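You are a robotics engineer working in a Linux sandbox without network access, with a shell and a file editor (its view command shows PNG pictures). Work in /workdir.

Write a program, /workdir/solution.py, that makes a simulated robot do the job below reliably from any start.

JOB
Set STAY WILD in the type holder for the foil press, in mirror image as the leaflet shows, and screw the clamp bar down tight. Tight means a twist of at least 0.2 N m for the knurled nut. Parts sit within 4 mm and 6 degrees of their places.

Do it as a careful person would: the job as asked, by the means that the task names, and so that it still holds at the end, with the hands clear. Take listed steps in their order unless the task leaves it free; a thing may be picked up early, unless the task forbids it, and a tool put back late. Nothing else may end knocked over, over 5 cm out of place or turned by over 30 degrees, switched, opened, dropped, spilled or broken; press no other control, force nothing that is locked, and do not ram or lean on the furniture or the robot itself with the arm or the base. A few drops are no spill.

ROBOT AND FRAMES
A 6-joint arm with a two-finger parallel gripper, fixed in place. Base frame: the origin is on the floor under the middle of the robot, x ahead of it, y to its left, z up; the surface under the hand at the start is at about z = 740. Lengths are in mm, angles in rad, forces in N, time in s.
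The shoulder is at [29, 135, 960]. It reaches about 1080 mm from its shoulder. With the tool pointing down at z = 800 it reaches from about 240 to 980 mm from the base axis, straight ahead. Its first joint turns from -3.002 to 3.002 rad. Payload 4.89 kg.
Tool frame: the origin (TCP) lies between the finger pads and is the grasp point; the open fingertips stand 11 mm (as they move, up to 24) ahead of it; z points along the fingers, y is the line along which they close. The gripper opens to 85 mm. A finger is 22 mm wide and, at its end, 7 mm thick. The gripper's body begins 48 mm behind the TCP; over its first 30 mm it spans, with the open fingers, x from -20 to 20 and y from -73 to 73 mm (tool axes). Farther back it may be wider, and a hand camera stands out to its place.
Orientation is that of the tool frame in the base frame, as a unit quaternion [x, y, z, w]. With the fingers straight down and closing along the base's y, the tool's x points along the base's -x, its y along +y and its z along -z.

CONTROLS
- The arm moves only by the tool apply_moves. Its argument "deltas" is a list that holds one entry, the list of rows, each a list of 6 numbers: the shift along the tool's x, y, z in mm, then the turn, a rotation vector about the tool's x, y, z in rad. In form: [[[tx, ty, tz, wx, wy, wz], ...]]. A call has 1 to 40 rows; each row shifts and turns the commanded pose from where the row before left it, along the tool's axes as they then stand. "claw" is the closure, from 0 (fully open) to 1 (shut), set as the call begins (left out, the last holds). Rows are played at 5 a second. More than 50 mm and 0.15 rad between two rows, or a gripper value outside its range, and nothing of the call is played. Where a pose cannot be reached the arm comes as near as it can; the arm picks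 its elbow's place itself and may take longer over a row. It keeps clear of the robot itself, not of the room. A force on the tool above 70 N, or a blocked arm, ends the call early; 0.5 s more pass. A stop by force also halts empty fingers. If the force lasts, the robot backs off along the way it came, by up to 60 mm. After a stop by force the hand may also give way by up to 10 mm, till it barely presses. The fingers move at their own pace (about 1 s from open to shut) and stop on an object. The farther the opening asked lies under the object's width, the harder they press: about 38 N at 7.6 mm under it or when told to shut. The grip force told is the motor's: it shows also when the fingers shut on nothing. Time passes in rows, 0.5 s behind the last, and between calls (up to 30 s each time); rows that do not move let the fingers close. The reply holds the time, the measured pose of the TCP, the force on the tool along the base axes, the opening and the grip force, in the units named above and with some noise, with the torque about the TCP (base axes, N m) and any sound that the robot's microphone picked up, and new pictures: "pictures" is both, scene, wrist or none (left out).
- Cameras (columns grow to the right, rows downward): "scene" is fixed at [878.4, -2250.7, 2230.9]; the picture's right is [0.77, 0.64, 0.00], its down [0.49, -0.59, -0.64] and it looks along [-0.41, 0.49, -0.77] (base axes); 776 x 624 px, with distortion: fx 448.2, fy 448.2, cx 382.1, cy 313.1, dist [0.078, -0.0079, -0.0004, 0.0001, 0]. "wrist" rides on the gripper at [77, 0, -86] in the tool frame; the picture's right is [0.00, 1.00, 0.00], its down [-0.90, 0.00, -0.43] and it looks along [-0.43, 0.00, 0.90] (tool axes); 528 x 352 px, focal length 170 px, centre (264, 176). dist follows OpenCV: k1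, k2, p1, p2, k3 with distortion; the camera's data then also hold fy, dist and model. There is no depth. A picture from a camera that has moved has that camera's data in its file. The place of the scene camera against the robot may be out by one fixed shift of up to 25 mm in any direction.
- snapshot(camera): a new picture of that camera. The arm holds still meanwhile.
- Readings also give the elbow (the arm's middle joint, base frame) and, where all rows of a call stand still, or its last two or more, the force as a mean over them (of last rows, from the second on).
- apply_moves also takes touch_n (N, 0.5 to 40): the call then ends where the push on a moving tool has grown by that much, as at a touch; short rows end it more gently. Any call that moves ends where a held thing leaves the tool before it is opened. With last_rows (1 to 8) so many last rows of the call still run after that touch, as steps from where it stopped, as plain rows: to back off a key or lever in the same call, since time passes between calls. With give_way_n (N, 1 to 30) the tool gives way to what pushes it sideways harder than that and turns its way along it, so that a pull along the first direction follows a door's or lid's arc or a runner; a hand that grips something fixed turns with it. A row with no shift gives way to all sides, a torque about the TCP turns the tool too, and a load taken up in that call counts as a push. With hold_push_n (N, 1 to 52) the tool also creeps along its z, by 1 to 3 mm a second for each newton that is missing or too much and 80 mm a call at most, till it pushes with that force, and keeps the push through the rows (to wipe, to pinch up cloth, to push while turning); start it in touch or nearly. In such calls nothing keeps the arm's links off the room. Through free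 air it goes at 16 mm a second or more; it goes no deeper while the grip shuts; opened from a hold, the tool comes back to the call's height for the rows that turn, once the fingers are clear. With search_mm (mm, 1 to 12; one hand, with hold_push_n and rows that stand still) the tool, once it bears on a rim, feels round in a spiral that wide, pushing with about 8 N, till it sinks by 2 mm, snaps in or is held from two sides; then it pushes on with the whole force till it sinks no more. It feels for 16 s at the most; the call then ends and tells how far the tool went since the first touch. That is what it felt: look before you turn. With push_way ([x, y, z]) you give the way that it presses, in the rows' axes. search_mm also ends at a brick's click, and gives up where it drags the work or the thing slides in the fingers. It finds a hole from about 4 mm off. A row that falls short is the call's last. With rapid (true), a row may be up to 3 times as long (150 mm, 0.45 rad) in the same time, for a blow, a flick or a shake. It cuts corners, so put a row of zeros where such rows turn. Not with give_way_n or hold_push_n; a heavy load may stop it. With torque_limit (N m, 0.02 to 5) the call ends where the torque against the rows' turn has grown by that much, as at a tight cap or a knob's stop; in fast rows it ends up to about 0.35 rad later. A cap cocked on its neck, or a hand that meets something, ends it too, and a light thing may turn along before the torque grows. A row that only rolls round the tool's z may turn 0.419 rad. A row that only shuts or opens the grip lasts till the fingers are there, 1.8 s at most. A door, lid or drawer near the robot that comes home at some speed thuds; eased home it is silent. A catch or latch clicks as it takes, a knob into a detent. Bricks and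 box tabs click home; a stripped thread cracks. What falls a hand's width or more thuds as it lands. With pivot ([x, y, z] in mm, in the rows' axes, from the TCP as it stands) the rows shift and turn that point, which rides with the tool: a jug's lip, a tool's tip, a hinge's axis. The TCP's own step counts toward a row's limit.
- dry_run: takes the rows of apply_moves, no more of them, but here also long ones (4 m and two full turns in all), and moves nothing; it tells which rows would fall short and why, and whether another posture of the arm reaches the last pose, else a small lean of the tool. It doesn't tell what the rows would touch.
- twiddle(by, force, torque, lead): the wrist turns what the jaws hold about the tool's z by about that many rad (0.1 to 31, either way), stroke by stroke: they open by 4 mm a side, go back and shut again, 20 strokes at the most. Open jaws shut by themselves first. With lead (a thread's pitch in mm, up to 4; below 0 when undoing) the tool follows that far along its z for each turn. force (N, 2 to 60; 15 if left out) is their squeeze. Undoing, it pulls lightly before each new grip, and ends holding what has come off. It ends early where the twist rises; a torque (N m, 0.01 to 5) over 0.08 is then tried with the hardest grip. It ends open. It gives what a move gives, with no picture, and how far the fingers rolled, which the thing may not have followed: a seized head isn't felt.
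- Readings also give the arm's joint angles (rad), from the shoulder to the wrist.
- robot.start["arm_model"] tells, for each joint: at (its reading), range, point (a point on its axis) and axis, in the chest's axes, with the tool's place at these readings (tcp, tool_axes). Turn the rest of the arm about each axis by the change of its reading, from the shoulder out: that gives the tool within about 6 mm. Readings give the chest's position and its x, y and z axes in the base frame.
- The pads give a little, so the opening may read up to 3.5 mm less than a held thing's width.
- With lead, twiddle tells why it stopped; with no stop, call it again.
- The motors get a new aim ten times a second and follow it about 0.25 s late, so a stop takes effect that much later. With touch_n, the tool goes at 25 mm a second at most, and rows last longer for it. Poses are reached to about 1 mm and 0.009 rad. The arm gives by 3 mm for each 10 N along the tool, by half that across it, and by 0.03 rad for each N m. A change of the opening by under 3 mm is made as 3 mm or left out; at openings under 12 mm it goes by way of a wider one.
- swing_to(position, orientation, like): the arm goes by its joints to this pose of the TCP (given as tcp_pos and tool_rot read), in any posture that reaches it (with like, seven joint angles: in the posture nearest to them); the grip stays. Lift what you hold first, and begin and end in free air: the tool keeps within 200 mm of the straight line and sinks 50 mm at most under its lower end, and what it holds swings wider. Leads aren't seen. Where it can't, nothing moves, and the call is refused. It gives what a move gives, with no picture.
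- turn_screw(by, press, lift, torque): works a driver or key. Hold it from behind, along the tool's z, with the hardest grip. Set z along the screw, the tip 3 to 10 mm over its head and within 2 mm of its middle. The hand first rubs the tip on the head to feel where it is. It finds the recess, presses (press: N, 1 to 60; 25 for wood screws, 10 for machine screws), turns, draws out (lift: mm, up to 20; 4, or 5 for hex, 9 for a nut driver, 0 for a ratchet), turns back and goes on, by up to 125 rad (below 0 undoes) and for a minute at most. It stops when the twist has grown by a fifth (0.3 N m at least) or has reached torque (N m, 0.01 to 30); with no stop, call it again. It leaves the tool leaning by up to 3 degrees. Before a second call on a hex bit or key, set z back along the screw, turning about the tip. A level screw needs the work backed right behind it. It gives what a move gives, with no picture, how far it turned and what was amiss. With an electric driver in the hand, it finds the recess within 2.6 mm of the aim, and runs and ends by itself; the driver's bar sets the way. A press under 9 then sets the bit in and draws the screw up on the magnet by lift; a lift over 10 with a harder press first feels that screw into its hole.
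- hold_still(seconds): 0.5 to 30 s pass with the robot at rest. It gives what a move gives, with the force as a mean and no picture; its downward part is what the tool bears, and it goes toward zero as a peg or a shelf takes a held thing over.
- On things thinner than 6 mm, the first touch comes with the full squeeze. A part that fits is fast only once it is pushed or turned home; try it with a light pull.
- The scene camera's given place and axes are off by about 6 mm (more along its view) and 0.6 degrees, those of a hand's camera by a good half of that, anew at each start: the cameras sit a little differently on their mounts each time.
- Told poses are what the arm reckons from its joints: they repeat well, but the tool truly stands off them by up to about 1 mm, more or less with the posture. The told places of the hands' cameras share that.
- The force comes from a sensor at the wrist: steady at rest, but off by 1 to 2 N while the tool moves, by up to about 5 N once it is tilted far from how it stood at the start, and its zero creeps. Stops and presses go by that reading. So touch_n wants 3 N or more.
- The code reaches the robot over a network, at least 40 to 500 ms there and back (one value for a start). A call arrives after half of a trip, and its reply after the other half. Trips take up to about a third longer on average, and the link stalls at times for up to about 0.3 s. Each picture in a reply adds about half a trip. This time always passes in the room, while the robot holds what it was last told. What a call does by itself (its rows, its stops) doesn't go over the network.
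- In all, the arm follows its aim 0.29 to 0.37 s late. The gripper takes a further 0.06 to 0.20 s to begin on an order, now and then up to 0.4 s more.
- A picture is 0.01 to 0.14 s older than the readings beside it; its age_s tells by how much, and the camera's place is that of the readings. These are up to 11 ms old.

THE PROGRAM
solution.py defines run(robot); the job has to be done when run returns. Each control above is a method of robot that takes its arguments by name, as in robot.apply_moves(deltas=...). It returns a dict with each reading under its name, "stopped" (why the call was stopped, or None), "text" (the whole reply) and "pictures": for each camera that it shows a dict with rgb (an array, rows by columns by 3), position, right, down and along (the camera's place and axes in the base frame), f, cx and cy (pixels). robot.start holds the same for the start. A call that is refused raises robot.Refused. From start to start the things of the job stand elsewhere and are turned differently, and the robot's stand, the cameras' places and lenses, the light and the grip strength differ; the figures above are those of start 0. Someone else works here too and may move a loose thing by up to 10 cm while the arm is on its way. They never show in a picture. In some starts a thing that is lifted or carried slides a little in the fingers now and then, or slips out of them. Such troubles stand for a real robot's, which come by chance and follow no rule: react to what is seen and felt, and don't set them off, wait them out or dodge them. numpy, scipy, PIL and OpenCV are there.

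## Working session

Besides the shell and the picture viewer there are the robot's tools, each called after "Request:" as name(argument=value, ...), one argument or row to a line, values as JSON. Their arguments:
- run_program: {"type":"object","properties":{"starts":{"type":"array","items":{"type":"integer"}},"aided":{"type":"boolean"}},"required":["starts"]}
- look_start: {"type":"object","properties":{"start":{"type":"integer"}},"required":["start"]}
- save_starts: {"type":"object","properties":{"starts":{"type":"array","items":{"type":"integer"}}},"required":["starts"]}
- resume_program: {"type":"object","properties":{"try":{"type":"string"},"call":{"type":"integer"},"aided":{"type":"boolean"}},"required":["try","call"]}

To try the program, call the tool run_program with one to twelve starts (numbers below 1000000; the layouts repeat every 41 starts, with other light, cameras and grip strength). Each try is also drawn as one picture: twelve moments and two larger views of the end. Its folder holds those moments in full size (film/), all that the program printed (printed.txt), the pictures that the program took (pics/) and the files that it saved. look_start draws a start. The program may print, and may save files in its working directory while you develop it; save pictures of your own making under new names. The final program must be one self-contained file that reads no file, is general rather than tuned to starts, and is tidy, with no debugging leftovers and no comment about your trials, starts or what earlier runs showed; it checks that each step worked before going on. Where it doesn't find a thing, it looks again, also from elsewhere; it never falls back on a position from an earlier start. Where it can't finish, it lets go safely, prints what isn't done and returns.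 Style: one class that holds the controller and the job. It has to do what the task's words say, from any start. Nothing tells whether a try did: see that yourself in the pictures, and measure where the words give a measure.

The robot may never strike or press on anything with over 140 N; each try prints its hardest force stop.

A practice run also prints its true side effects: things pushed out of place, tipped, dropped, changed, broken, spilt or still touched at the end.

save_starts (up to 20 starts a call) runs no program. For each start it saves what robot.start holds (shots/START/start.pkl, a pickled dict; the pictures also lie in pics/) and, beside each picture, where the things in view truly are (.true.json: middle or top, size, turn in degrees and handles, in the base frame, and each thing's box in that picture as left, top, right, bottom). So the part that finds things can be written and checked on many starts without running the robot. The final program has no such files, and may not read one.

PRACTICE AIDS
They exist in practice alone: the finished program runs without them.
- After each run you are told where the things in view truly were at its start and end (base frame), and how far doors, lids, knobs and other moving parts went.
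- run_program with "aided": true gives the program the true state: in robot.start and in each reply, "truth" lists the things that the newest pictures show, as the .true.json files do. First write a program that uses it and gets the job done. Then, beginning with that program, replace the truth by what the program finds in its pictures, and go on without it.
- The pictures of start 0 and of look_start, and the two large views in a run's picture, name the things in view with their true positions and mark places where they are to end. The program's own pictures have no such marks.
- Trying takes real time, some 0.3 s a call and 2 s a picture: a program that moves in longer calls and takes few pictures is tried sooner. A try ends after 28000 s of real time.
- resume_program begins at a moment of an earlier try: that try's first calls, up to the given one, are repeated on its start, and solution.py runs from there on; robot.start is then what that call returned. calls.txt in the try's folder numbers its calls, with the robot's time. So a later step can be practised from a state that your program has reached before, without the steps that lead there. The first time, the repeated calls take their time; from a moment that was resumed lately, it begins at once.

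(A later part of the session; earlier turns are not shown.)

```bash
cd /workdir/dev; wc -l src/*.py; cat build.sh; cat src/a_head.py src/b_models.py
```

```text
  154 src/a_head.py
  298 src/b_models.py
  271 src/c_core.py
  117 src/d_survey.py
  118 src/e_spots.py
  187 src/f_ident.py
  138 src/g_plan.py
  337 src/h_job.py
 1620 total
#!/bin/bash
cd /workdir/dev; cat src/[a-y]_*.py > main.py; cat main.py tail.py $1 > ../solution.py; python -m py_compile ../solution.py
"""Sets STAY WILD in the foil type holder and screws the clamp bar down.

The hand camera maps the table and is calibrated on the holder's red rail. Each part is found by
fitting a model of its edges to pictures, and a small planner picks a grasp that is free both where
the part lies and where it is to go; a part that lies badly is first stood up on a free spot.
Lengths are in mm, angles in rad, and poses are 4 x 4 matrices in the base frame.
"""
import itertools
from contextlib import contextmanager, suppress
from functools import lru_cache
from types import SimpleNamespace

import cv2
import numpy as np
from scipy.linalg import block_diag
from scipy.optimize import linear_sum_assignment, minimize
from scipy.spatial.transform import Rotation

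TABLE = 740.0
LINE = 'STAY*WILD'
WIDTH = dict(zip(LINE, (19, 20, 23, 22, 25, 30, 13, 17, 21)))
NUTS = ('first nut', 'second nut')
STEPS = (*LINE, 'bar', *NUTS)
TIGHT = 0.2

# The holder's frame: origin under its middle, red rail towards -y. The line reads from +x to -x.
FLOOR, RAIL_TOP, LEDGE_TOP, STUD_TOP = 13.2, 19.8, 22.0, 43.0
POCKET_END, POCKET_FRONT, POCKET_BACK = 96.6, -22.65, 15.0
STUD_X, STUD_Y = 112.5, 20.2
BLOCK_HEIGHT, BAR_HEIGHT, NUT_HEIGHT, BOARD_HEIGHT = 23.0, 8.0, 21.0, 8.0
NUT_TIPPED = np.radians(61)
LEAFLET_LEAN, TOTE_HEIGHT = np.radians(30), 60.0

FULL_OPENING = 85.0
HOVER = 40.0
MOST_TILT = np.radians(61)
MAP_PIXEL, MAP_SIZE = 2.0, (760, 480)
UP = np.array([0.0, 0.0, 1.0])

# A give is a matrix that says how far a fit may move a thing: along its x, y, z and about them.
LOOSE = np.diag([20, 20, 20, 0.5, 0.5, 0.5])
UNROLLED = np.diag([20, 20, 20, 1e-4, 0.5, 0.5])
LEVEL = np.diag([20, 20, 0.01, 1e-4, 1e-4, 0.5])
FIXED = 1e-6 * np.eye(6)
MOUNT_GIVE = np.diag([5, 5, 5, 0.01, 0.01, 0.01])

# Colour channels, as weights on the logarithms of red, green and blue.
ANY, BRIGHT, RED, BRASS, BLUE = range(5)
CHANNELS = np.array([[0, 0, 0], [0.4, 0.4, 0.2], [1, -1, 0], [0.3, 0.7, -1], [-1, 0, 1]], np.float32)


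class Mishap(Exception):
    """A step went wrong and is to be tried again."""


# ---------------------------------------------------------------- geometry

def shift(x=0.0, y=0.0, z=0.0):
    matrix = np.eye(4)
    matrix[:3, 3] = x, y, z
    return matrix


def turn(x=0.0, y=0.0, z=0.0):
    matrix = np.eye(4)
    matrix[:3, :3] = Rotation.from_rotvec([x, y, z]).as_matrix()
    return matrix


def placed(pose, position):
    """The pose's orientation at another position."""
    return shift(*(position - pose[:3, 3])) @ pose


def swung(pose, pivot, rotation):
    """The pose turned about a point by a rotation vector."""
    return shift(*pivot) @ turn(*rotation) @ shift(*-pivot) @ pose


def inverse(pose):
    return np.linalg.inv(pose)


def carry(pose, points):
    """Points given in the frame of a pose, or of a stack of poses, in the outer frame."""
    return points @ np.swapaxes(pose[..., :3, :3], -1, -2) + pose[..., None, :3, 3]


def twist(pose):
    """A pose as its shift and its rotation vector."""
    return np.r_[pose[:3, 3], Rotation.from_matrix(pose[:3, :3]).as_rotvec()]


def untwist(values):
    return shift(*values[:3]) @ turn(*values[3:])


def apart(one, other):
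    """The distance and the angle between two poses."""
    step = twist(inverse(one) @ other)
    return length(step[:3]), length(step[3:])


def length(vectors):
    return np.linalg.norm(vectors, axis=-1)


def unit(vectors):
    return vectors / (length(vectors)[..., None] + 1e-9)


def turn_onto(start, end):
    """The shortest rotation vector that takes one direction to another."""
    axis = np.cross(start, end)
    return unit(axis) * np.arctan2(length(axis), start @ end)


def heading(angle):
    return np.stack([np.cos(angle), np.sin(angle), np.zeros_like(angle)], -1)


def pointing_down(yaw):
    """A tool that points down, with its camera towards the heading yaw."""
    return turn(z=yaw) @ turn(x=np.pi)


def spread(low, high, spacing):
    """The middles of equal steps that cover a span."""
    count = max(1, round(abs(high - low) / spacing))
    return low + (np.arange(count) + 0.5) / count * (high - low)


def patch(x0, x1, y0, y1, spacing=2.0):
    return np.array(list(itertools.product(spread(x0, x1, spacing), spread(y0, y1, spacing))))


def ring(radius, count, centre=(0, 0), start=0.0, end=2 * np.pi):
    """Points on a circle, or on an ellipse if radius is a pair."""
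    return centre + np.multiply(radius, heading(np.linspace(start, end, count, endpoint=False))[:, :2])


def box_distance(points, boxes):
    """How far points are outside the nearest of some boxes; negative inside."""
    excess = np.maximum(boxes[:, 0] - points[..., None, :], points[..., None, :] - boxes[:, 1])
    return (length(np.maximum(excess, 0)) + np.minimum(excess.max(-1), 0)).min(-1)


def ray_entry(origin, rays, boxes):
    """Where rays enter each box, in lengths of the ray; infinite where they miss it."""
    planes = (boxes - origin) / (rays[:, None, None] + 1e-9)
    entry, leave = planes.min(2).max(-1), planes.max(2).min(-1)
    return np.where((entry < leave) & (leave > 0), entry, np.inf)


# ---------------------------------------------------------------- model of the hand

def tip_ahead(opening):
    """How far the fingertips stand ahead of the TCP."""
    return -33.15 + np.sqrt(57.15 ** 2 - (opening / 2 - 6.2) ** 2)


def pads_at(opening):
    """The point in the tool's frame about which the pads press a thing."""
    return (tip_ahead(opening) - 5) * UP


def hand_prisms(opening):
    """The fingers and the palm in the tool's frame, each as its half width in x and its outline in y, z."""
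    y, z, share = opening / 2, tip_ahead(opening), opening / FULL_OPENING
    finger = [(11, [(y, z), (y + 7, z), (y + 7, z - 38), (y, z - 38)]),
              (8, [(y + 7, z - 3), (y + 12, z - 5), (y + 14, z - 38), (y + 7, z - 38)]),
              (14, [(y + 1, z - 38), (y + 22, z - 35), (y + 29, z - 42), (y + 29, z - 50), (y + 1, z - 50)]),
              (20, [(y + 1, z - 44), (y + 28, z - 46), (63 + 8 * share, -62 - 20 * share), (55, -88), (8, -88),
                    (4, -60)])]
    return ([(half, np.array(outline) * (side, 1)) for half, outline in finger for side in (1, -1)]
            + [(20, np.array([(-25, -47), (25, -47), (42, -85), (-42, -85)]))])


@lru_cache(None)
def hand_balls(opening):
    """The hand, its camera and the wrist as balls (x, y, z, radius)."""
    balls = [(88, 0, -97, 24), (58, 0, -105, 20), (-40, -10, -94, 24), (-40, 10, -94, 24),
             (0, 0, -110, 42), (0, 0, -150, 44), (0, 0, -195, 50), (0, 0, -245, 55)]
    for half, outline in hand_prisms(opening):
        spacing, radius = (5.5, 0) if half < 12 else (13, 3)
        for start, end in zip(outline, np.roll(outline, 1, 0)):
            steps = np.linspace(start, end, int(np.ceil(length(end - start) / spacing)), endpoint=False)
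            across = np.linspace(-half, half, round(2 * half / spacing) + 1)
            balls += [(x, y, z, radius) for x in across for y, z in steps]
    return np.array(balls)


def project(lens, points):
    """Pixels of points that are given in the camera's frame."""
    return points[..., :2] / np.maximum(points[..., 2:], 8) * lens.f + lens.centre


def free_pixels(lens, camera_in_tool, opening):
    """How far each pixel is from the hand and from the picture's border."""
    free = np.zeros(lens.size, np.uint8)
    free[1:-1, 1:-1] = 1
    for half, outline in hand_prisms(opening):
        corners = np.array([(x, y, z) for x in (-half, half) for y, z in outline])
        pixels = project(lens, carry(inverse(camera_in_tool), corners))
        cv2.fillConvexPoly(free, cv2.convexHull(np.round(pixels).astype(np.int32)), 0)
    return cv2.distanceTransform(free, cv2.DIST_L2, 3)


# ---------------------------------------------------------------- models of the things

def glyph_mask(letter, scale=8):
    """A block's raised letter as seen from above; rows run along y, and both axes start at -20 mm."""
    def mirrored(half):
        return half + [(-x, y) for x, y in reversed(half)]

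    def pixels(points):
        return np.round((np.asarray(points) + 20) * scale).astype(np.int32)

    def bowl(radii):
        return ring(radii, 25, (2.2, -4.1), np.pi / 2, 1.54 * np.pi).tolist()

    low, high = -15.6, 7.5
    star = [(0, -5.2) + radius * heading(np.pi * (0.5 + k / 5))[:2] for k, radius in enumerate((11.5, 5.1) * 5)]
    outlines = {
        'T': [mirrored([(2.35, low), (2.35, 2.8), (8.7, 2.8), (8.7, high)])],
        'A': [mirrored([(3.7, -11.5), (5.2, low), (10.3, low), (2.5, high)]), mirrored([(2.1, -6.7), (0, 0.2)])],
        'Y': [mirrored([(2.4, low), (2.4, -6.2), (9.8, high), (4.3, high), (0, -0.9)])],
        '*': [star],
        'W': [mirrored([(0, -1.7), (3.2, low), (8, low), (13.3, high), (8.8, high), (5.6, -6), (2.6, high)])],
        'I': [mirrored([(5.2, low), (5.2, -11), (2.4, -11), (2.4, 2.6), (5.2, 2.6), (5.2, high)])],
        'L': [[(-7.2, low), (7.2, low), (7.2, high), (2.5, high), (2.5, -10.8), (-7.2, -10.8)]],
        'D': [bowl((11.2, 11.6)) + [(9.2, low), (9.2, high)], bowl((6.3, 6.8)) + [(4.7, -10.9), (4.7, 2.7)]],
    }
    mask = np.zeros((40 * scale, 40 * scale), np.uint8)
    if letter in outlines:
        return cv2.fillPoly(mask, [pixels(outline) for outline in outlines[letter]], 1)
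    spine = np.vstack([ring((5.7, 4.6), 24, (0, 0.6), 2.6, -np.pi / 2),
                       ring((5.7, 4.6), 24, (0, -8.6), np.pi / 2, 5.85)])
    return cv2.polylines(mask, [pixels(spine)], False, 1, round(4.7 * scale))


def glyph_edges(letter, scale=8):
    """Points on a letter's outline, and the directions that lead into the letter."""
    mask = glyph_mask(letter, scale)
    contours, _ = cv2.findContours(mask, cv2.RETR_LIST, cv2.CHAIN_APPROX_NONE)
    column, row = np.vstack([contour[::2 * scale, 0] for contour in contours]).T
    rise_y, rise_x = np.gradient(cv2.GaussianBlur(mask.astype(np.float32), (0, 0), scale / 2))
    return np.c_[column, row] / scale - 20, unit(np.c_[rise_x[row, column], rise_y[row, column]])


def circle_edges(radius, count, centre=(0, 0)):
    return ring(radius, count, centre), ring(1, count)


def make_shape(boxes, margin, colour=ANY, coloured=1, spacing=None, marks=(), flanks=(), **more):
    """A rigid thing made of boxes (x0, x1, y0, y1, z0, z1), with sample points on its edges.

    The first `coloured` boxes stand out in the channel `colour`. A mark is an outline on a level face:
    (points, directions in which its channel rises, height, 1 on top or -1 underneath, channel).
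    A flank is a ring (radius, height) on a round side, which shows where it is seen edge-on.
    """
    boxes = np.array(boxes, float).reshape(-1, 3, 2).transpose(0, 2, 1)
    rows = []
    for box, axis, i, j in itertools.product(boxes if spacing else (), range(3), range(2), range(2)):
        for value in spread(box[0, axis], box[1, axis], spacing):
            point = np.roll([value, box[i, (axis + 1) % 3], box[j, (axis + 2) % 3]], axis)
            rows.append([*point, *np.eye(3)[axis], 0, 0, 0, 0, colour])
    for points, rises, height, face, channel in marks:
        rows += [[*p, height, -r[1], r[0], 0, *r, 0, face, channel] for p, r in zip(points, rises)]
    for radius, height in flanks:
        rows += [[*radius * r, height, *UP, *r, 0, 0, ANY] for r in ring(1, 24)]
    rows = np.array(rows).reshape(-1, 11)
    return SimpleNamespace(boxes=boxes, margin=margin, coloured=coloured, points=rows[:, :3], tangents=rows[:, 3:6],
                           rises=rows[:, 6:9], faces=rows[:, 9], channels=rows[:, 10].astype(int), **more)


def facing(shape, eye):
    """Which of a shape's edge points are turned so that they can show to an eye in the shape's frame."""
    sight = unit(eye - shape.points)
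    outward = (sight * shape.rises).sum(1)
    from_side = (np.abs(sight[:, 2]) < 0.75) & (shape.channels == ANY)
    marks = (shape.faces * sight[:, 2] > 0.25) | (from_side & (outward > 0))
    return ~shape.rises.any(1) | np.where(shape.faces, marks, from_side & (np.abs(outward) < 0.13))


def grasps_from_above(x, y, tips, width, turns=2, merit=0.0):
    """Grasps of an upright thing, with the fingertips at some height above its base."""
    return [make_grasp(shift(x, y, tips + tip_ahead(width)) @ pointing_down(yaw), width, merit)
            for yaw in np.arange(turns) * 2 * np.pi / turns]


def make_grasp(tool, width, merit=0.0):
    """A way to hold a thing: the tool's pose in the thing's frame, and the width between the fingers."""
    return SimpleNamespace(tool=tool, width=width, merit=merit)


# A loose thing's shape also has:
#   fitting  the grasps with which it can be put in its place,
#   grips    its pairs of faces: a frame whose y runs from one to the other, their distance, and points (x, z) on them,
#   rests    the ways in which it may be put down, the best first,
#   play     how far the fingers may be out of line with the faces that they close on,
#   plain    the share of its edges that a picture must bear out for it to count as seen.

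@lru_cache(None)
def block_shape(letter):
    """A type block: its head carries the letter, and its toe points along +y."""
    half = WIDTH[letter] / 2
    grips = [(shift(0, -4, 10), 28, patch(-half, half, -2, 10, 1)),
             (shift(0, -4, 10) @ turn(z=np.pi / 2), 2 * half, patch(-14, 14, -10, 10, 1)),
             (shift(0, -4, 11.5) @ turn(x=np.pi / 2), 23, patch(3 - half, half - 3, -11, 11, 1))]
    rests = [shift(), shift(z=half) @ turn(y=np.pi / 2), shift(z=half) @ turn(y=-np.pi / 2)]
    return make_shape([(-half, half, -18, 10, 0, 20), (-half, half, 10, 18, 0, 8)], 2.0, BRASS, 2, 3.0,
                      [(*glyph_edges(letter), BLOCK_HEIGHT, 1, BRIGHT)], middle=np.array([0, -2, 10.0]),
                      fitting=grasps_from_above(min(0, half - 12.5), -4, 11, 28), grips=grips, rests=rests,
                      play=0.04, plain=0.3)


BAR = make_shape([(-126, 126, -12.5, 12.5, 0, BAR_HEIGHT)], 2.0, BLUE, 1, 5.0,
                 [(*circle_edges(3.5, 12, (x, 0)), BAR_HEIGHT, 1, BLUE) for x in (-STUD_X, STUD_X)],
                 middle=np.array([0, 0, 4.0]), grips=[], rests=[], play=0.24, plain=0.35,
                 fitting=[grasp for x in (0, -15, 15, -30, 30) for tips in (1.5, 3, 4)
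                          for grasp in grasps_from_above(x, 0, tips, 25, merit=-abs(x) / 15 - tips)])
NUT = make_shape([(-x, x, -y, y, 8, 20.8) for x, y in ring(12.3, 5, start=0.22, end=1.64)] + [(-6, 6, -6, 6, 0.2, 8)], 2.5,
                 marks=[(*circle_edges(12.3, 32), NUT_HEIGHT, 1, ANY), (*circle_edges(3.0, 16), NUT_HEIGHT, 1, BRIGHT),
                        (*circle_edges(12.3, 32), 7.8, -1, ANY), (*circle_edges(7.7, 20), 0, -1, ANY),
                        (*circle_edges(3.0, 16), 0, -1, BRIGHT)],
                 flanks=[(12.3, z) for z in spread(8, 21, 2.5)] + [(8, z) for z in spread(0, 8, 2.5)],
                 middle=np.array([0, 0, 12.0]), fitting=grasps_from_above(0, 0, 7.5, 25, 12), play=0.04, plain=0.24,
                 grips=[(shift(z=14.5) @ turn(z=yaw), 25, patch(-4, 4, -6.5, 6.5, 1))
                        for yaw in np.arange(6) * np.pi / 6],
                 rests=[shift()] + [shift(z=12.3) @ turn(y=np.pi / 2) @ turn(z=yaw) for yaw in np.arange(12) * np.pi / 6])
HOLDER = make_shape([(-130, 130, -33.2, POCKET_FRONT, FLOOR, RAIL_TOP), (-130, 130, -35, 35, 0, FLOOR),
                     (-130, -POCKET_END, POCKET_FRONT, POCKET_BACK, FLOOR, LEDGE_TOP),
                     (POCKET_END, 130, POCKET_FRONT, POCKET_BACK, FLOOR, LEDGE_TOP),
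                     (-130, 130, POCKET_BACK, 35, FLOOR, LEDGE_TOP)], 0.5, RED, 1, 4.0)
STUDS = make_shape([(x - 3, x + 3, STUD_Y - 3, STUD_Y + 3, 0, STUD_TOP) for x in (-STUD_X, STUD_X)], 1.5)
BOARD = make_shape([(-131, 131, -101, 101, 0, BOARD_HEIGHT)], 1.5)
TOTE = make_shape([(-125, 125, -230, 230, 0, TOTE_HEIGHT), (-100, 100, -205, 205, 0, 115)], 3.0)
LEAFLET = make_shape([(-210, 210, 0, 306, -170, 0)], 6.0)
TABLE_TOP = make_shape([(-3000, 3000, -3000, 3000, -50, 0)], 1.5)
LUMP = make_shape([(-22, 22, -22, 22, 0, 38)], 2.0)


def shape_of(name):
    return NUT if name in ('nut', *NUTS) else BAR if name == 'bar' else block_shape(name)


def make_part(shape, pose, name=None):
    return SimpleNamespace(shape=shape, pose=pose, name=name)


def middle_of(part):
    return carry(part.pose, part.shape.middle[None])[0]


def lowest_of(part):
    corners = [corner for box in part.shape.boxes for corner in itertools.product(*box.T)]
    return carry(part.pose, np.array(corners))[:, 2].min()


def upright(part):
    return part.pose[2, 2] > 0.8


def lean_of(part):
    """How far a part is from lying flat on one of its sides."""
    return np.arccos(min(np.abs(part.pose[2, :3]).max(), 1))


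def levelled(part):
    """The part turned about its middle so that it lies flat."""
    k = np.abs(part.pose[2, :3]).argmax()
    rotation = turn_onto(part.pose[:3, k] * np.sign(part.pose[2, k]), UP)
    return make_part(part.shape, swung(part.pose, middle_of(part), rotation), part.name)


def sliding_give(normal, off_plane=0.2):
    """The give of a thing that slides on a plane, whose normal is given in the thing's frame."""
    along = np.outer(normal, normal)
    return block_diag(off_plane * along + 5 * (np.eye(3) - along), 1e-4 * np.eye(3) + 0.3 * along)


# ---------------------------------------------------------------- pictures and maps

def sample(image, pixels):
    pixels = np.atleast_2d(pixels).astype(np.float32)
    if pixels.ndim == 2:
        return sample(image, pixels[:, None])[:, 0]
    return cv2.remap(image, pixels, None, cv2.INTER_LINEAR)


def channels_of(rgb):
    return np.log(rgb + 6) @ CHANNELS.T


def ramp(values, low, high):
    return np.clip((values - low) / (high - low), 0, 1)


def edge_strength(rgb):
    logs = np.log(rgb + 10)
    return np.sqrt((cv2.Sobel(logs, -1, 1, 0) ** 2 + cv2.Sobel(logs, -1, 0, 1) ** 2).mean(-1, keepdims=True)) / 8


def peaks(image, floor, distance):
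    """The local maxima above a floor as (column, row), strongest first, that keep a distance from each other."""
    rows, columns = np.nonzero((image == cv2.dilate(image, np.ones((5, 5)))) & (image > floor))
    found = []
    for k in np.argsort(-image[rows, columns]):
        peak = np.array([columns[k], rows[k]], float)
        if all(length(peak - other) > distance for other in found):
            found.append(peak)
    return found


def paint_out(layer, pose, half_x, half_y):
    """Clears a rectangle on a map; its pose is given in the map's frame."""
    corners = carry(pose, np.array([(-1, -1, 0), (1, -1, 0), (1, 1, 0), (-1, 1, 0)]) * (half_x, half_y, 0))
    cv2.fillConvexPoly(layer, np.round(corners[:, :2] / MAP_PIXEL).astype(np.int32), 0)


def match_pattern(frame, pattern, half_turn=False):
    """The best level pose of a pattern on a map, and its score.

    frame is the pose of the map's first pixel. The pattern lists (layer, points, weight): the
    mean of the layer over the points counts with that weight.
    """
    radius = int(max(length(points).max() for _, points, _ in pattern) / MAP_PIXEL / 2) + 2
    layers = {id(layer): cv2.pyrDown(layer) for layer, _, _ in pattern}

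    def turned(points, angle):
        return points @ turn(z=angle)[:2, :2].T / MAP_PIXEL

    def loss(values):
        return -sum(weight * sample(layer, values[:2] + turned(points, values[2] / 50)).mean()
                    for layer, points, weight in pattern)

    starts = []
    for angle in np.arange(0, np.pi if half_turn else 2 * np.pi, np.radians(3)):
        kernels = {key: np.zeros((2 * radius + 1,) * 2, np.float32) for key in layers}
        for layer, points, weight in pattern:
            column, row = np.round(turned(points, angle) / 2 + radius).astype(int).T
            np.add.at(kernels[id(layer)], (row, column), weight / len(points))
        scores = sum(cv2.filter2D(layers[key], -1, kernels[key], borderType=cv2.BORDER_CONSTANT) for key in layers)
        _, score, _, (column, row) = cv2.minMaxLoc(scores)
        starts.append((score, 2.0 * column, 2.0 * row, 50 * angle))
    start = np.array(max(starts)[1:])
    best = minimize(loss, start, method='Nelder-Mead',
                    options=dict(initial_simplex=start + 2 * np.eye(4, 3), xatol=0.1, fatol=1e-3))
    return frame @ shift(*best.x[:2] * MAP_PIXEL) @ turn(z=best.x[2] / 50), -best.fun
```

```bash
cd /workdir/dev; cat src/c_core.py
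```

```text
class TypeSetter:
    """The controller and the job."""

    def __init__(self, robot):
        self.robot = robot
        self.shoulder = np.add(robot.start['chest position'], robot.start['arm_model']['point'][0])
        self.white = np.zeros(len(CHANNELS))
        self.furniture = [make_part(TABLE_TOP, shift(z=TABLE), 'table')]
        self.holder, self.holder_pictures = None, []
        self.first_survey = None
        self.parts = []
        self.done = []
        self.held = self.in_doubt = None
        self.read(robot.start)
        shot = robot.start['pictures']['wrist']
        axes = Rotation.from_matrix(np.stack([shot['right'], shot['down'], shot['along']], 1))
        self.mount = self.told_mount = inverse(self.tool) @ shift(*shot['position']) @ turn(*axes.as_rotvec())
        self.lens = SimpleNamespace(f=shot['f'], centre=np.array([shot['cx'], shot['cy']]) - 0.5,
                                    size=shot['rgb'].shape[:2])

    # ------------------------------------------------------------ moving

    def read(self, reply):
        self.reply = reply
        self.tool = shift(*reply['tcp_pos']) @ turn(*Rotation.from_quat(reply['tool_rot']).as_rotvec())
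        self.opening = reply['grip_width']

    def wrist_of(self, tool):
        """For poses of the tool: the first joint's angle, the wrist's middle link, and its end from the shoulder."""
        along = tool[..., :3, 2]
        wrist = tool[..., :3, 3] - 242 * along - self.shoulder
        swing = np.arctan2(wrist[..., 1], wrist[..., 0]) - np.arcsin(134 / np.maximum(length(wrist[..., :2]), 134))
        link = unit(np.cross(along, heading(swing + np.pi / 2)))
        return swing, link, wrist - 100 * link

    def posture(self, tool):
        """For poses of the tool: the first joint's angle, the reach that is left, and the last joint's angle."""
        across, along = tool[..., :3, 0], tool[..., :3, 2]
        swing, link, forearm_end = self.wrist_of(tool)
        slack = 817 - np.hypot((forearm_end * heading(swing)).sum(-1), forearm_end[..., 2])
        roll = np.arctan2((np.cross(across, link) * along).sum(-1), -(link * across).sum(-1))
        return swing, slack, roll

    def reachable(self, tool, spare=4.0):
        _, slack, roll = self.posture(tool)
        return (slack > spare) & (np.abs(roll) < 2.95)

    def leaned(self, tool, pivot, most):
        """The tool leaned outwards about a point by as little as brings it within reach."""
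        for angle in np.arange(0, most + 0.005, 0.01):
            pose = swung(tool, pivot, angle * heading(self.bearing(pivot) - np.pi / 2))
            if self.posture(pose)[1] > 4.5:
                break
        return pose

    def bearing(self, point):
        return np.arctan2(point[1] - self.shoulder[1], point[0] - self.shoulder[0])

    def line(self, start, end, step):
        """Poses on a straight way, which rolls the hand the way round that its last joint allows."""
        (swing, _, roll), (end_swing, _, end_roll) = self.posture(start), self.posture(end)
        spin = end_roll - roll - (end_swing - swing)
        lean = twist(end @ inverse(start @ turn(z=spin)))[3:]
        way = end[:3, 3] - start[:3, 3]
        count = int(np.ceil(max(length(way) / step, (abs(spin) + length(lean)) / 0.14, 1e-3)))
        return [placed(turn(*lean * share) @ start @ turn(z=spin * share), start[:3, 3] + share * way)
                for share in np.arange(1, count + 1) / count]

    def move(self, *stops, step=45.0, opening=None, look=False, **options):
        """Moves through some poses and eases into the last. Returns a picture from there if asked to look."""
        poses = [self.tool]
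        for stop in stops:
            poses += self.line(poses[-1], stop, step)
        rows = [twist(inverse(a) @ b) for a, b in zip(poses, poses[1:])]
        if rows and (length(rows[-1][:3]) > 6 or length(rows[-1][3:]) > 0.03):
            poses[-1:-1] = [poses[-2] @ untwist(rows[-1] * share) for share in (0.6, 0.87, 0.97)]
            rows = [twist(inverse(a) @ b) for a, b in zip(poses, poses[1:])]
        rows = [row.tolist() for row in rows] + [[0.0] * 6] * (look or not rows)
        if opening is not None:
            options['claw'] = float(np.clip(1 - opening / FULL_OPENING, 0, 1))
        for first in range(0, len(rows), 40):
            pictures = 'wrist' if look and first + 40 >= len(rows) else 'none'
            self.read(self.robot.apply_moves(deltas=[rows[first:first + 40]], pictures=pictures, **options))
            if self.held and self.opening < self.held.width - 4:
                raise Mishap('the part slipped out of the fingers')
            if self.reply['stopped'] and 'touch_n' not in options:
                raise Mishap(self.reply['stopped'])
            if self.reply['stopped']:
                break
        return self.picture() if look else None

    def feel(self, target, step=4.0, force=4.0, **options):
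        """Moves slowly to a pose, and tells whether something was touched on the way."""
        self.move(target, step=step, touch_n=force, **options)
        return bool(self.reply['stopped'])

    # ------------------------------------------------------------ keeping clear

    def set_parts(self):
        """The parts that are in their places."""
        return [make_part(shape_of(name), self.places_for(name)[0], name) for name in self.done]

    def obstacles(self, but=None):
        fixtures = [self.holder, make_part(STUDS, self.holder.pose, 'studs')] if self.holder else []
        return self.furniture + fixtures + self.set_parts() + [part for part in self.parts if part is not but]

    def clearance(self, balls, obstacles, enough=20.0):
        """The least gap between balls (x, y, z, radius) and obstacles, beyond the obstacles' margins."""
        gap = enough
        for part in obstacles:
            centres, boxes = carry(inverse(part.pose), balls[:, :3]), part.shape.boxes
            bounds = np.array([[boxes[:, 0].min(0), boxes[:, 1].max(0)]])
            near = box_distance(centres, bounds) - balls[:, 3] - part.shape.margin < gap
            if near.any():
                gap = min(gap, (box_distance(centres[near], boxes) - balls[near, 3]).min() - part.shape.margin)
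        return gap

    def swept(self, tools, opening, load=None):
        """The hand at some poses, with its load and the end of the forearm, as balls in the base frame."""
        balls = hand_balls(round(opening))
        if load:
            balls = np.vstack([balls, np.c_[carry(load.pose, load.shape.points), np.zeros(len(load.shape.points))]])
        centres = carry(np.array(tools), balls[:, :3]).reshape(-1, 3)
        swing, _, forearm_end = self.wrist_of(np.array(tools))
        joints = np.vstack([self.shoulder + forearm_end - side * heading(swing + np.pi / 2) for side in (0, 67, 134)])
        return np.vstack([np.c_[centres, np.tile(balls[:, 3], len(tools))], np.c_[joints, np.full(len(joints), 65)]])

    def route(self, target, opening):
        """Stops on the way to a pose that keep the hand and its load clear of everything known."""
        def aside(tool, height, pull):
            inwards = -pull * heading(self.bearing(tool[:3, 3]))
            return shift(*inwards + max(0, height - tool[2, 3]) * UP) @ tool

        def gap(tools):
            return self.clearance(self.swept(tools, opening, self.held), obstacles)

        obstacles = self.obstacles()
        wanted = min(8, gap([self.tool]) - 1, gap([target]) - 1)
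        low, top = sorted((self.tool[2, 3], target[2, 3]))
        best = None
        for rise, pull in sorted(itertools.product((low - top, 0, 25, 60, 110, 170), (0, 40, 100, 180)),
                                 key=lambda way: max(way[0], -1) + 0.5 * way[1]):
            stops = [aside(self.tool, top + rise, pull), aside(target, top + rise, pull), target]
            stops = [stop for stop in stops[:2] if min(apart(stop, end)[0] for end in (self.tool, target)) > 1] + [target]
            tools = [tool for start, end in zip([self.tool] + stops, stops) for tool in self.line(start, end, 12)]
            merit = min(gap(tools) - wanted, self.posture(np.array(tools))[1].min())
            if best is None or merit > best[0]:
                best = merit, stops
            if merit >= 0:
                break
        return best[1]

    def travel(self, target, opening=None, look=False):
        """Goes to a pose in free air by a clear route."""
        widest = max(self.opening, opening or 0)
        if opening is not None and self.clearance(self.swept([self.tool], widest), self.obstacles()) < 0:
            self.move(shift(z=40) @ self.tool)
        return self.move(*self.route(target, widest), opening=opening, look=look)

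    # ------------------------------------------------------------ seeing

    def picture(self):
        """A picture from where the hand is."""
        if 'wrist' not in (self.reply.get('pictures') or {}):
            self.read(self.robot.apply_moves(deltas=[[[0.0] * 6]], pictures='wrist'))
        return SimpleNamespace(rgb=self.reply['pictures']['wrist']['rgb'].astype(np.float32), tool=self.tool,
                               free=free_pixels(self.lens, self.mount, self.opening))

    def camera(self, picture):
        return picture.tool @ self.mount

    def colours(self, rgb):
        """The colour channels along the first axis, with the table's grey as zero."""
        return np.moveaxis(channels_of(rgb) - self.white, -1, 0).astype(np.float32)

    def unhidden(self, eye, points, covers):
        """Which points no part hides from the eye."""
        seen = np.ones(len(points), bool)
        for part in covers:
            local = carry(inverse(part.pose), np.vstack([eye, points]))
            seen &= ray_entry(local[0], local[1:] - local[0], part.shape.boxes + [[0.15], [-0.15]]).min(1) > 1
        return seen

    def measure_edges(self, picture, part, reach, covers, creases):
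        """Seeks a part's edges in a picture, up to reach pixels from where its pose puts them.

        Each row tells for one point of an edge: the miss, its weight, whether it is on a mark or on
        a crease, and how it changes with the part's pose and with the camera's mount.
        """
        shape, camera = part.shape, self.camera(picture)
        view = inverse(camera) @ part.pose
        eye = inverse(view)[:3, 3]
        points = carry(view, shape.points)
        pixels = project(self.lens, points)
        marked = shape.rises.any(1)
        zoom = np.clip(0.85 * self.lens.f / np.maximum(np.median(points[:, 2]), 20), 1, 3)
        index = np.flatnonzero((points[:, 2] > 20) & (sample(picture.free, pixels) > 3 + zoom * reach / 2)
                               & facing(shape, eye))
        index = index[self.unhidden(camera[:3, 3], carry(part.pose, shape.points[index]), [part, *covers])]
        points, pixels, marked = points[index], pixels[index], marked[index]
        along = unit(project(self.lens, points + 0.1 * shape.tangents[index] @ view[:3, :3].T) - pixels)
        normals = along[:, ::-1] * (1, -1)

        def coloured(at):
            rays = np.c_[(at - self.lens.centre) / self.lens.f, np.ones(len(at))] @ view[:3, :3]
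            entry = ray_entry(eye, rays, shape.boxes)
            return 1.0 * (np.isfinite(entry.min(1)) & (entry.argmin(1) < shape.coloured))

        rises = project(self.lens, points + 0.1 * shape.rises[index] @ view[:3, :3].T) - pixels
        sides = np.where(marked, np.sign((rises * normals).sum(1)),
                         coloured(pixels + 0.3 * normals) - coloured(pixels - 0.3 * normals))
        sides *= shape.channels[index] != ANY
        use = (sides != 0) | marked | creases
        if not use.any():
            return np.zeros((0, 16))
        index, points, pixels, along, normals, sides, marked = (
            values[use] for values in (index, points, pixels, along, normals, sides, marked))

        offsets = np.arange(-reach - 1.5, reach + 1.6, 0.5)
        probes = pixels[:, None] + zoom * offsets[:, None] * normals[:, None]
        profiles = sum(sample(picture.rgb, probes + side * along[:, None]) for side in (-0.6, 0.6)) / 2
        contrast = length(profiles[:, 4:] - profiles[:, :-4]) / (profiles.mean((1, 2)) + 20)[:, None]
        levels = (np.log(profiles + 6) * CHANNELS[shape.channels[index], None]).sum(-1) * sides[:, None]
        signed = np.sqrt(contrast * np.maximum(levels[:, 4:] - levels[:, :-4], 0))
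        response = np.where(sides[:, None] != 0, signed, 0.6 * contrast)
        before, here, after = response[:, :-2], response[:, 1:-1], response[:, 2:]
        offsets = offsets[3:-3]
        crests = here * (here >= before) * (here > after)
        best = np.arange(len(index)), (crests * np.exp(-0.7 * (offsets / reach) ** 2)).argmax(1)
        bend = np.minimum(before[best] - 2 * here[best] + after[best], -1e-6)
        misses = offsets[best[1]] + np.clip(0.25 * (before[best] - after[best]) / bend, -0.25, 0.25)
        slopes = np.c_[normals, -(normals * points[:, :2]).sum(1) / points[:, 2]] * self.lens.f / points[:, 2:] / zoom
        turned = slopes @ view[:3, :3]
        return np.c_[misses, ramp(crests[best], 0.05, 0.25), marked, (sides == 0) & ~marked,
                     turned, np.cross(shape.points[index], turned), -slopes, -np.cross(points, slopes)]

    def fit_together(self, sightings, reaches, covers=(), creases=False, calibrate=False):
        """Parts with their poses fitted to pictures, and with the share of their edges that these bear out.

        A sighting is (part, pictures, give). To calibrate, the camera's mount is fitted too.
        """
        fits = [make_part(part.shape, part.pose, part.name) for part, _, _ in sightings]
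        gives = [give for _, _, give in sightings] + [MOUNT_GIVE if calibrate else FIXED]
        stiffness = block_diag(*[np.linalg.inv(give @ give.T) for give in gives])
        for reach in reaches:
            found = [np.vstack([self.measure_edges(picture, fit, reach, covers, creases) for picture in pictures]
                               + [np.zeros((0, 16))])
                     for fit, (_, pictures, _) in zip(fits, sightings)]
            owners = np.repeat(np.arange(len(fits)), [len(edges) for edges in found])
            misses, weights, marked, crease, *slopes = np.vstack(found).T
            slopes = np.vstack([np.multiply(slopes[:6], owners == k) for k in range(len(fits))] + slopes[6:]).T
            strayed = np.concatenate([twist(inverse(part.pose) @ fit.pose) for fit, (part, _, _) in zip(fits, sightings)]
                                     + [twist(inverse(self.told_mount) @ self.mount) * calibrate])
            step = np.zeros(len(stiffness))
            for _ in range(3):
                trust = weights * (1 - 0.7 * crease) / (1 + (3 * (misses - slopes @ step) / reach) ** 2)
                step = np.linalg.solve(slopes.T * trust @ slopes + stiffness,
                                       slopes.T @ (trust * misses) - stiffness @ strayed)
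            if calibrate:
                self.mount = self.mount @ untwist(step[-6:])
            agree = weights * np.exp(-((misses - slopes @ step) / 0.9) ** 2)
            for k, fit in enumerate(fits):
                fit.pose = fit.pose @ untwist(step[6 * k:6 * k + 6])
                kinds = [(owners == k) & kind for kind in (crease == 0, marked == 1, crease == 1)]
                fit.support, fit.mark_support, fit.crease_support = (agree[kind].sum() / (kind.sum() + 3) for kind in kinds)
                fit.count = kinds[0].sum()
        return fits

    def fit(self, part, pictures, give, reaches=(4, 2.5, 1.5, 1.5), **options):
        return self.fit_together([(part, pictures, give)], reaches, **options)[0]
```

```bash
cd /workdir/dev; cat src/d_survey.py src/e_spots.py
```

```text
    # ------------------------------------------------------------ mapping the table

    def overlook(self, bearing, radius, height):
        """A picture of the table, taken at a bearing and a radius from the arm's first joint."""
        camera = pointing_down(bearing + np.pi) @ turn(y=-0.25) @ self.mount
        position = self.shoulder * (1, 1, 0) + radius * heading(bearing) + (TABLE + height) * UP
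        return self.travel(placed(camera, position) @ inverse(self.mount), FULL_OPENING, look=True)

    def map_frame(self, bearing):
        return shift(*self.shoulder[:2], TABLE) @ turn(z=bearing) @ shift(300, -MAP_SIZE[0] * MAP_PIXEL / 2)

    def top_view(self, pictures, frame, height, slant=1.7, prepare=None):
        """The median of pictures that are laid flat onto a level some height above the table."""
        rows, columns = np.indices(MAP_SIZE) * MAP_PIXEL
        grid = carry(frame, np.dstack([columns, rows, np.full(MAP_SIZE, height)])).astype(np.float32)
        layers = []
        for picture in pictures:
            camera = self.camera(picture).astype(np.float32)
            rays = grid - camera[:3, 3]
            points = rays @ camera[:3, :3]
            pixels = project(self.lens, points)
            layer = sample(picture.rgb, pixels)
            layer = prepare(layer) if prepare else layer
            layer[(sample(picture.free, pixels) < 7) | (length(rays[..., :2]) > -slant * rays[..., 2])] = np.nan
            layers.append(layer)
        layers = np.sort(layers, 0)
        middle = np.maximum(np.isfinite(layers).sum(0, keepdims=True) - 1, 0) // 2
        return np.nan_to_num(np.take_along_axis(layers, middle, 0)[0])

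    def match_rail(self, pictures, bearing):
        frame = self.map_frame(bearing)
        red = ramp(self.colours(self.top_view(pictures, frame, RAIL_TOP, slant=2.5))[RED], 0.35, 0.7)
        flanks = np.vstack([patch(-130, 130, 11, 21), patch(-130, 130, -21, -11)])
        ends = np.vstack([patch(138, 165, -5, 5), patch(-165, -138, -5, 5)])
        return match_pattern(frame, [(red, patch(-128, 128, -3, 3), 1), (red, flanks, -1), (red, ends, -0.5)], True)

    def find_rail(self):
        """Looks round until the holder's red rail lies ahead, and returns the rail's pose."""
        first = self.bearing(self.tool[:3, 3])
        for offset in (0, 0.6, -0.6, 1.2, -1.2, 1.8, -1.8):
            bearing = np.clip(first + offset, -2.4, 2.4)
            for _ in range(3):
                rail, score = self.match_rail([self.overlook(bearing, 540, 420)], bearing)
                if score < 0.4:
                    break
                if score > 0.75 and abs(self.bearing(rail[:3, 3]) - bearing) < 0.3:
                    return rail
                bearing = self.bearing(rail[:3, 3])
        raise RuntimeError('the type holder was not found')

    def fit_holder(self, rail, pictures, calibrate):
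        """Fits the holder to its rail, on that side of the rail where its other edges show."""
        offset = shift(y=-HOLDER.boxes[0, :, 1].mean())
        sides = [make_part(HOLDER, rail @ turn(z=yaw) @ offset, 'holder') for yaw in (0, np.pi)]
        sides = [self.fit(side, pictures, LEVEL, (9, 6, 4, 2.5, 1.5), calibrate=calibrate) for side in sides]
        sides = [self.fit(side, pictures, FIXED, (1.5,), creases=True) for side in sides]
        holder = max(sides, key=lambda side: side.crease_support)
        return self.fit(holder, pictures, LEVEL, (2, 1.5, 1.5), calibrate=calibrate)

    def find_holder(self):
        """Finds the holder, and calibrates the hand camera by looking at it with the hand turned all ways."""
        for _ in range(3):
            rail = self.find_rail()
            bearing = self.bearing(rail[:3, 3])
            pictures = [self.picture()]
            for k, roll in enumerate(np.radians((-155, -100, -40, 40, 100, 155))):
                position = rail[:3, 3] - 40 * heading(bearing) + (95, 150)[k % 2] * UP
                pictures.append(self.travel(placed(pointing_down(bearing + np.pi + roll), position), look=True))
            holder = self.fit_holder(rail, pictures, calibrate=True)
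            if holder.support > 0.6:
                self.holder, self.holder_pictures = holder, pictures
                return
            self.mount = self.told_mount
        raise RuntimeError('the type holder could not be measured')

    def match_furniture(self, pictures, frame):
        """The boards, the leaflet and the tote, as far as they show."""
        low, middle, high = (self.colours(self.top_view(pictures, frame, z)) for z in (BOARD_HEIGHT, 26, 58))
        found = []
        wood = ramp(low[BRASS], 0.12, 0.24) + ramp(low[BLUE], 0.3, 0.5)
        around = np.array([point for point in patch(-144, 144, -114, 114, 3) if (np.abs(point) > (132, 102)).any()])
        within = np.array([point for point in patch(-128, 128, -98, 98, 3) if (np.abs(point) > (116, 86)).any()])
        for _ in range(2):
            pose, score = match_pattern(frame, [(wood, within, 1), (wood, around, -1)], True)
            if score > 0.55:
                found.append(make_part(BOARD, pose, 'board'))
                paint_out(wood, inverse(frame) @ pose, 125, 95)

        def stripe(start, end, half):
            return np.vstack([np.linspace(start, end, 60) + (0, side) for side in (-half, 0, half)]) * (1, np.sin(LEAFLET_LEAN))

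        red, blue = ramp(middle[RED], 0.3, 0.7), ramp(high[BLUE], 0.3, 0.7)
        pose, score = match_pattern(frame, [
            (red, stripe((8, 30.5), (192, 30.5), 3), 0.3), (red, stripe((-184, 53), (-28, 26), 3), 0.2),
            (blue, stripe((9, 65.5), (192, 65.5), 7), 0.3), (blue, stripe((-176, 80), (-26, 55), 6), 0.2),
            (red, patch(-20, 2, 8, 22), -0.1), (red, patch(198, 220, 8, 22), -0.1)])
        if score > 0.45:
            found.append(make_part(LEAFLET, pose @ turn(x=np.pi / 2 - LEAFLET_LEAN), 'leaflet'))
        self.note('leaflet', score)

        edges = ramp(self.top_view(pictures, frame, TOTE_HEIGHT, 2.2, edge_strength)[..., 0], 0.01, 0.06)
        cloth = ramp(np.maximum(high[BRASS] - 0.45, -high[RED] - 0.08), 0, 0.15)

        def rim(grow):
            sides = [patch(x, x + 0.1, -200, 200) for x in (-122 - grow, 122 + grow)]
            return np.vstack(sides + [patch(-95, 95, y, y + 0.1) for y in (-227 - grow, 227 + grow)])

        pose, score = match_pattern(frame, [(edges, rim(0), 1), (edges, rim(7), -0.5), (edges, rim(-7), -0.5),
                                            (cloth, patch(-100, 100, -200, 200, 5), 0.7), (cloth, rim(12), -0.7)], True)
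        self.note('tote', score)
        if score > 0.3:
            found.append(make_part(TOTE, pose, 'tote'))
        return found

    def note(self, *words):
        pass

    def on_open_table(self, point):
        """Whether a point is within reach and not on the leaflet or in the tote."""
        tall = [part for part in self.furniture if part.shape is TOTE or part.shape is LEAFLET]
        return (330 < length(point[:2] - self.shoulder[:2]) < 1100
                and self.clearance(np.array([[*point[:2], TABLE + 15, 0]]), tall) > 0)

    def depth_along(self, eye, rays, parts):
        """How far rays run from the eye before they meet one of some parts, in lengths of the ray."""
        depths = [ray_entry(carry(inverse(part.pose), eye[None])[0], rays @ part.pose[:3, :3], part.shape.boxes).min(1)
                  for part in parts]
        return np.min(depths + [np.full(len(rays), np.inf)], 0)

    def ground(self, point):
        """The height of the table, board, holder or set part under a point."""
        above = np.r_[point[:2], TABLE + 100]
        bases = [part for part in self.furniture if part.name in ('table', 'board')] + [self.holder]
        return above[2] - self.depth_along(above, -UP[None], bases + self.set_parts())[0]

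    def spots(self, frame, score, floor):
        """The places on the open table where a map peaks."""
        points = [carry(frame, np.r_[peak * MAP_PIXEL, 0][None])[0] for peak in peaks(score, floor, 13)]
        return [np.r_[point[:2], self.ground(point)] for point in points if self.on_open_table(point)]

    def block_spots(self, frame, colours):
        """Places with brass that is not part of the line as set so far."""
        brass = ramp(colours[BRASS], 0.5, 0.75)
        for part in self.set_parts():
            if part.name in WIDTH:
                paint_out(brass, inverse(frame) @ part.pose, WIDTH[part.name] / 2 + 2, 24)
        return self.spots(frame, cv2.GaussianBlur(brass, (0, 0), 3.5), 0.3)

    def nut_spots(self, pictures, frame, colours):
        """Grey places that lie on wood, have a dark hole or have newly gained edges, the likeliest for a nut first."""
        radii = length(np.moveaxis(np.indices((23, 23)) - 11, 0, -1)) * MAP_PIXEL

        def mean(layer, inner, outer):
            kernel = ((radii >= inner) & (radii < outer)).astype(np.float32)
            return cv2.filter2D(layer, -1, kernel / kernel.sum())

        grey = 1 - ramp(np.abs(colours[[RED, BRASS, BLUE]]).max(0), 0.12, 0.3)
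        wood = ramp(colours[BRASS], 0.12, 0.24)
        hole = ramp(mean(colours[BRIGHT], 6, 10) - mean(colours[BRIGHT], 0, 3), 0, 0.25)
        edges, first_edges = (ramp(self.top_view(views, frame, 18, prepare=edge_strength)[..., 0], 0.005, 0.04)
                              for views in (pictures, self.first_survey))
        signs = mean(wood, 15, 21) + 0.5 * hole + 0.5 * mean(edges, 0, 14)
        fresh = np.maximum(mean(edges - first_edges, 0, 14), 0)
        return self.spots(frame, mean(grey, 0, 10) * signs + 2.5 * ramp(mean(grey, 0, 14), 0.3, 0.7) * fresh, 0.8)

    def bar_spot(self, frame, colours):
        """The level pose on the table that fits a long blue strip best."""
        blue = ramp(colours[BLUE], 0.35, 0.7)
        flanks = np.vstack([patch(-126, 126, 17, 27), patch(-126, 126, -27, -17)])
        ends = np.vstack([patch(130, 145, -12, 12), patch(-145, -130, -12, 12)])
        return match_pattern(frame, [(blue, patch(-124, 124, -10, 10), 1), (blue, flanks, -1), (blue, ends, -0.5)], True)[0]

    def survey(self):
        """Maps the table from a fan of views. Returns where blocks and nuts seem to lie, and the bar's pose."""
        bearing = self.bearing(self.holder.pose[:3, 3])
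        side = np.copysign(1, self.bearing(self.tool[:3, 3]) - bearing)
        pictures = [self.overlook(bearing + side * offset, 540, 420) for offset in np.linspace(0.9, -0.9, 6)]
        pictures += [self.overlook(bearing + side * offset, 660, 280) for offset in np.linspace(-0.72, 0.72, 7)]
        self.first_survey = self.first_survey or pictures

        frame = self.map_frame(bearing)
        top = self.top_view(pictures, frame, 22)
        beside = np.vstack([patch(-130, 130, 45, 70), patch(-130, 130, -70, -45)])
        beside = carry(inverse(frame) @ self.holder.pose, np.insert(beside, 2, 0, axis=1))
        self.white = np.median(channels_of(sample(top, beside[:, :2] / MAP_PIXEL)), 0)
        self.furniture[1:] = max(self.match_furniture(pictures, frame), self.furniture[1:], key=len)
        colours = self.colours(top)
        return self.block_spots(frame, colours), self.nut_spots(pictures, frame, colours), self.bar_spot(frame, colours)

    # ------------------------------------------------------------ close looks

    def shows(self, picture, point):
        """Whether a picture shows a point and its surroundings closely, and from above."""
        camera = self.camera(picture)
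        ray = camera[:3, 3] - point
        pixel = project(self.lens, carry(inverse(camera), point[None]))
        return (length(ray) < 215 and ray[2] > 0.72 * length(ray) and sample(picture.free, pixel)[0] > 26
                and self.unhidden(camera[:3, 3], point[None], self.furniture)[0])

    def look_closely(self, point, pictures, count=3):
        """Pictures of a point from different sides: those of the list that show it, and new ones, which join the list."""
        bearing = self.bearing(point)
        lens_free = free_pixels(self.lens, self.mount, FULL_OPENING)
        cameras = []
        for roll, lean, height in itertools.product((0, 0.9, -0.9, 1.8, -1.8, 2.7, -2.7), (0, 0.25, 0.5), (140, 175)):
            camera = turn(z=bearing) @ turn(y=-lean) @ pointing_down(np.pi + roll) @ self.mount
            cameras += [placed(camera, point + (*offset, height))
                        for offset in np.vstack([ring(radius, 8, start=bearing, end=bearing + 2 * np.pi) for radius in (35, 75)])]
        views = [SimpleNamespace(tool=camera @ inverse(self.mount), free=lens_free) for camera in cameras]
        views = [view for view in views if self.reachable(view.tool, 12) and self.shows(view, point)]

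        def direction(view):
            return unit(self.camera(view)[:3, 3] - point)

        def novelty(view, others):
            return min([length(direction(view) - direction(other)) for other in others] + [0.65])

        good = []
        for picture in reversed(pictures):
            if self.shows(picture, point) and novelty(picture, good) > 0.3:
                good.append(picture)
        obstacles = self.obstacles()
        while len(good) < count and views:
            def cost(view):
                distance, angle = apart(self.tool, view.tool)
                return distance / 400 + angle / 2 + length(self.camera(view)[:3, 3] - point) / 100 - 5 * novelty(view, good)

            views.sort(key=cost)
            while views and self.clearance(self.swept([views[0].tool], FULL_OPENING), obstacles) < 6:
                views.pop(0)
            if views:
                pictures.append(self.travel(views.pop(0).tool, FULL_OPENING, look=True))
                good.append(pictures[-1])
        return good[:count + 1]
```

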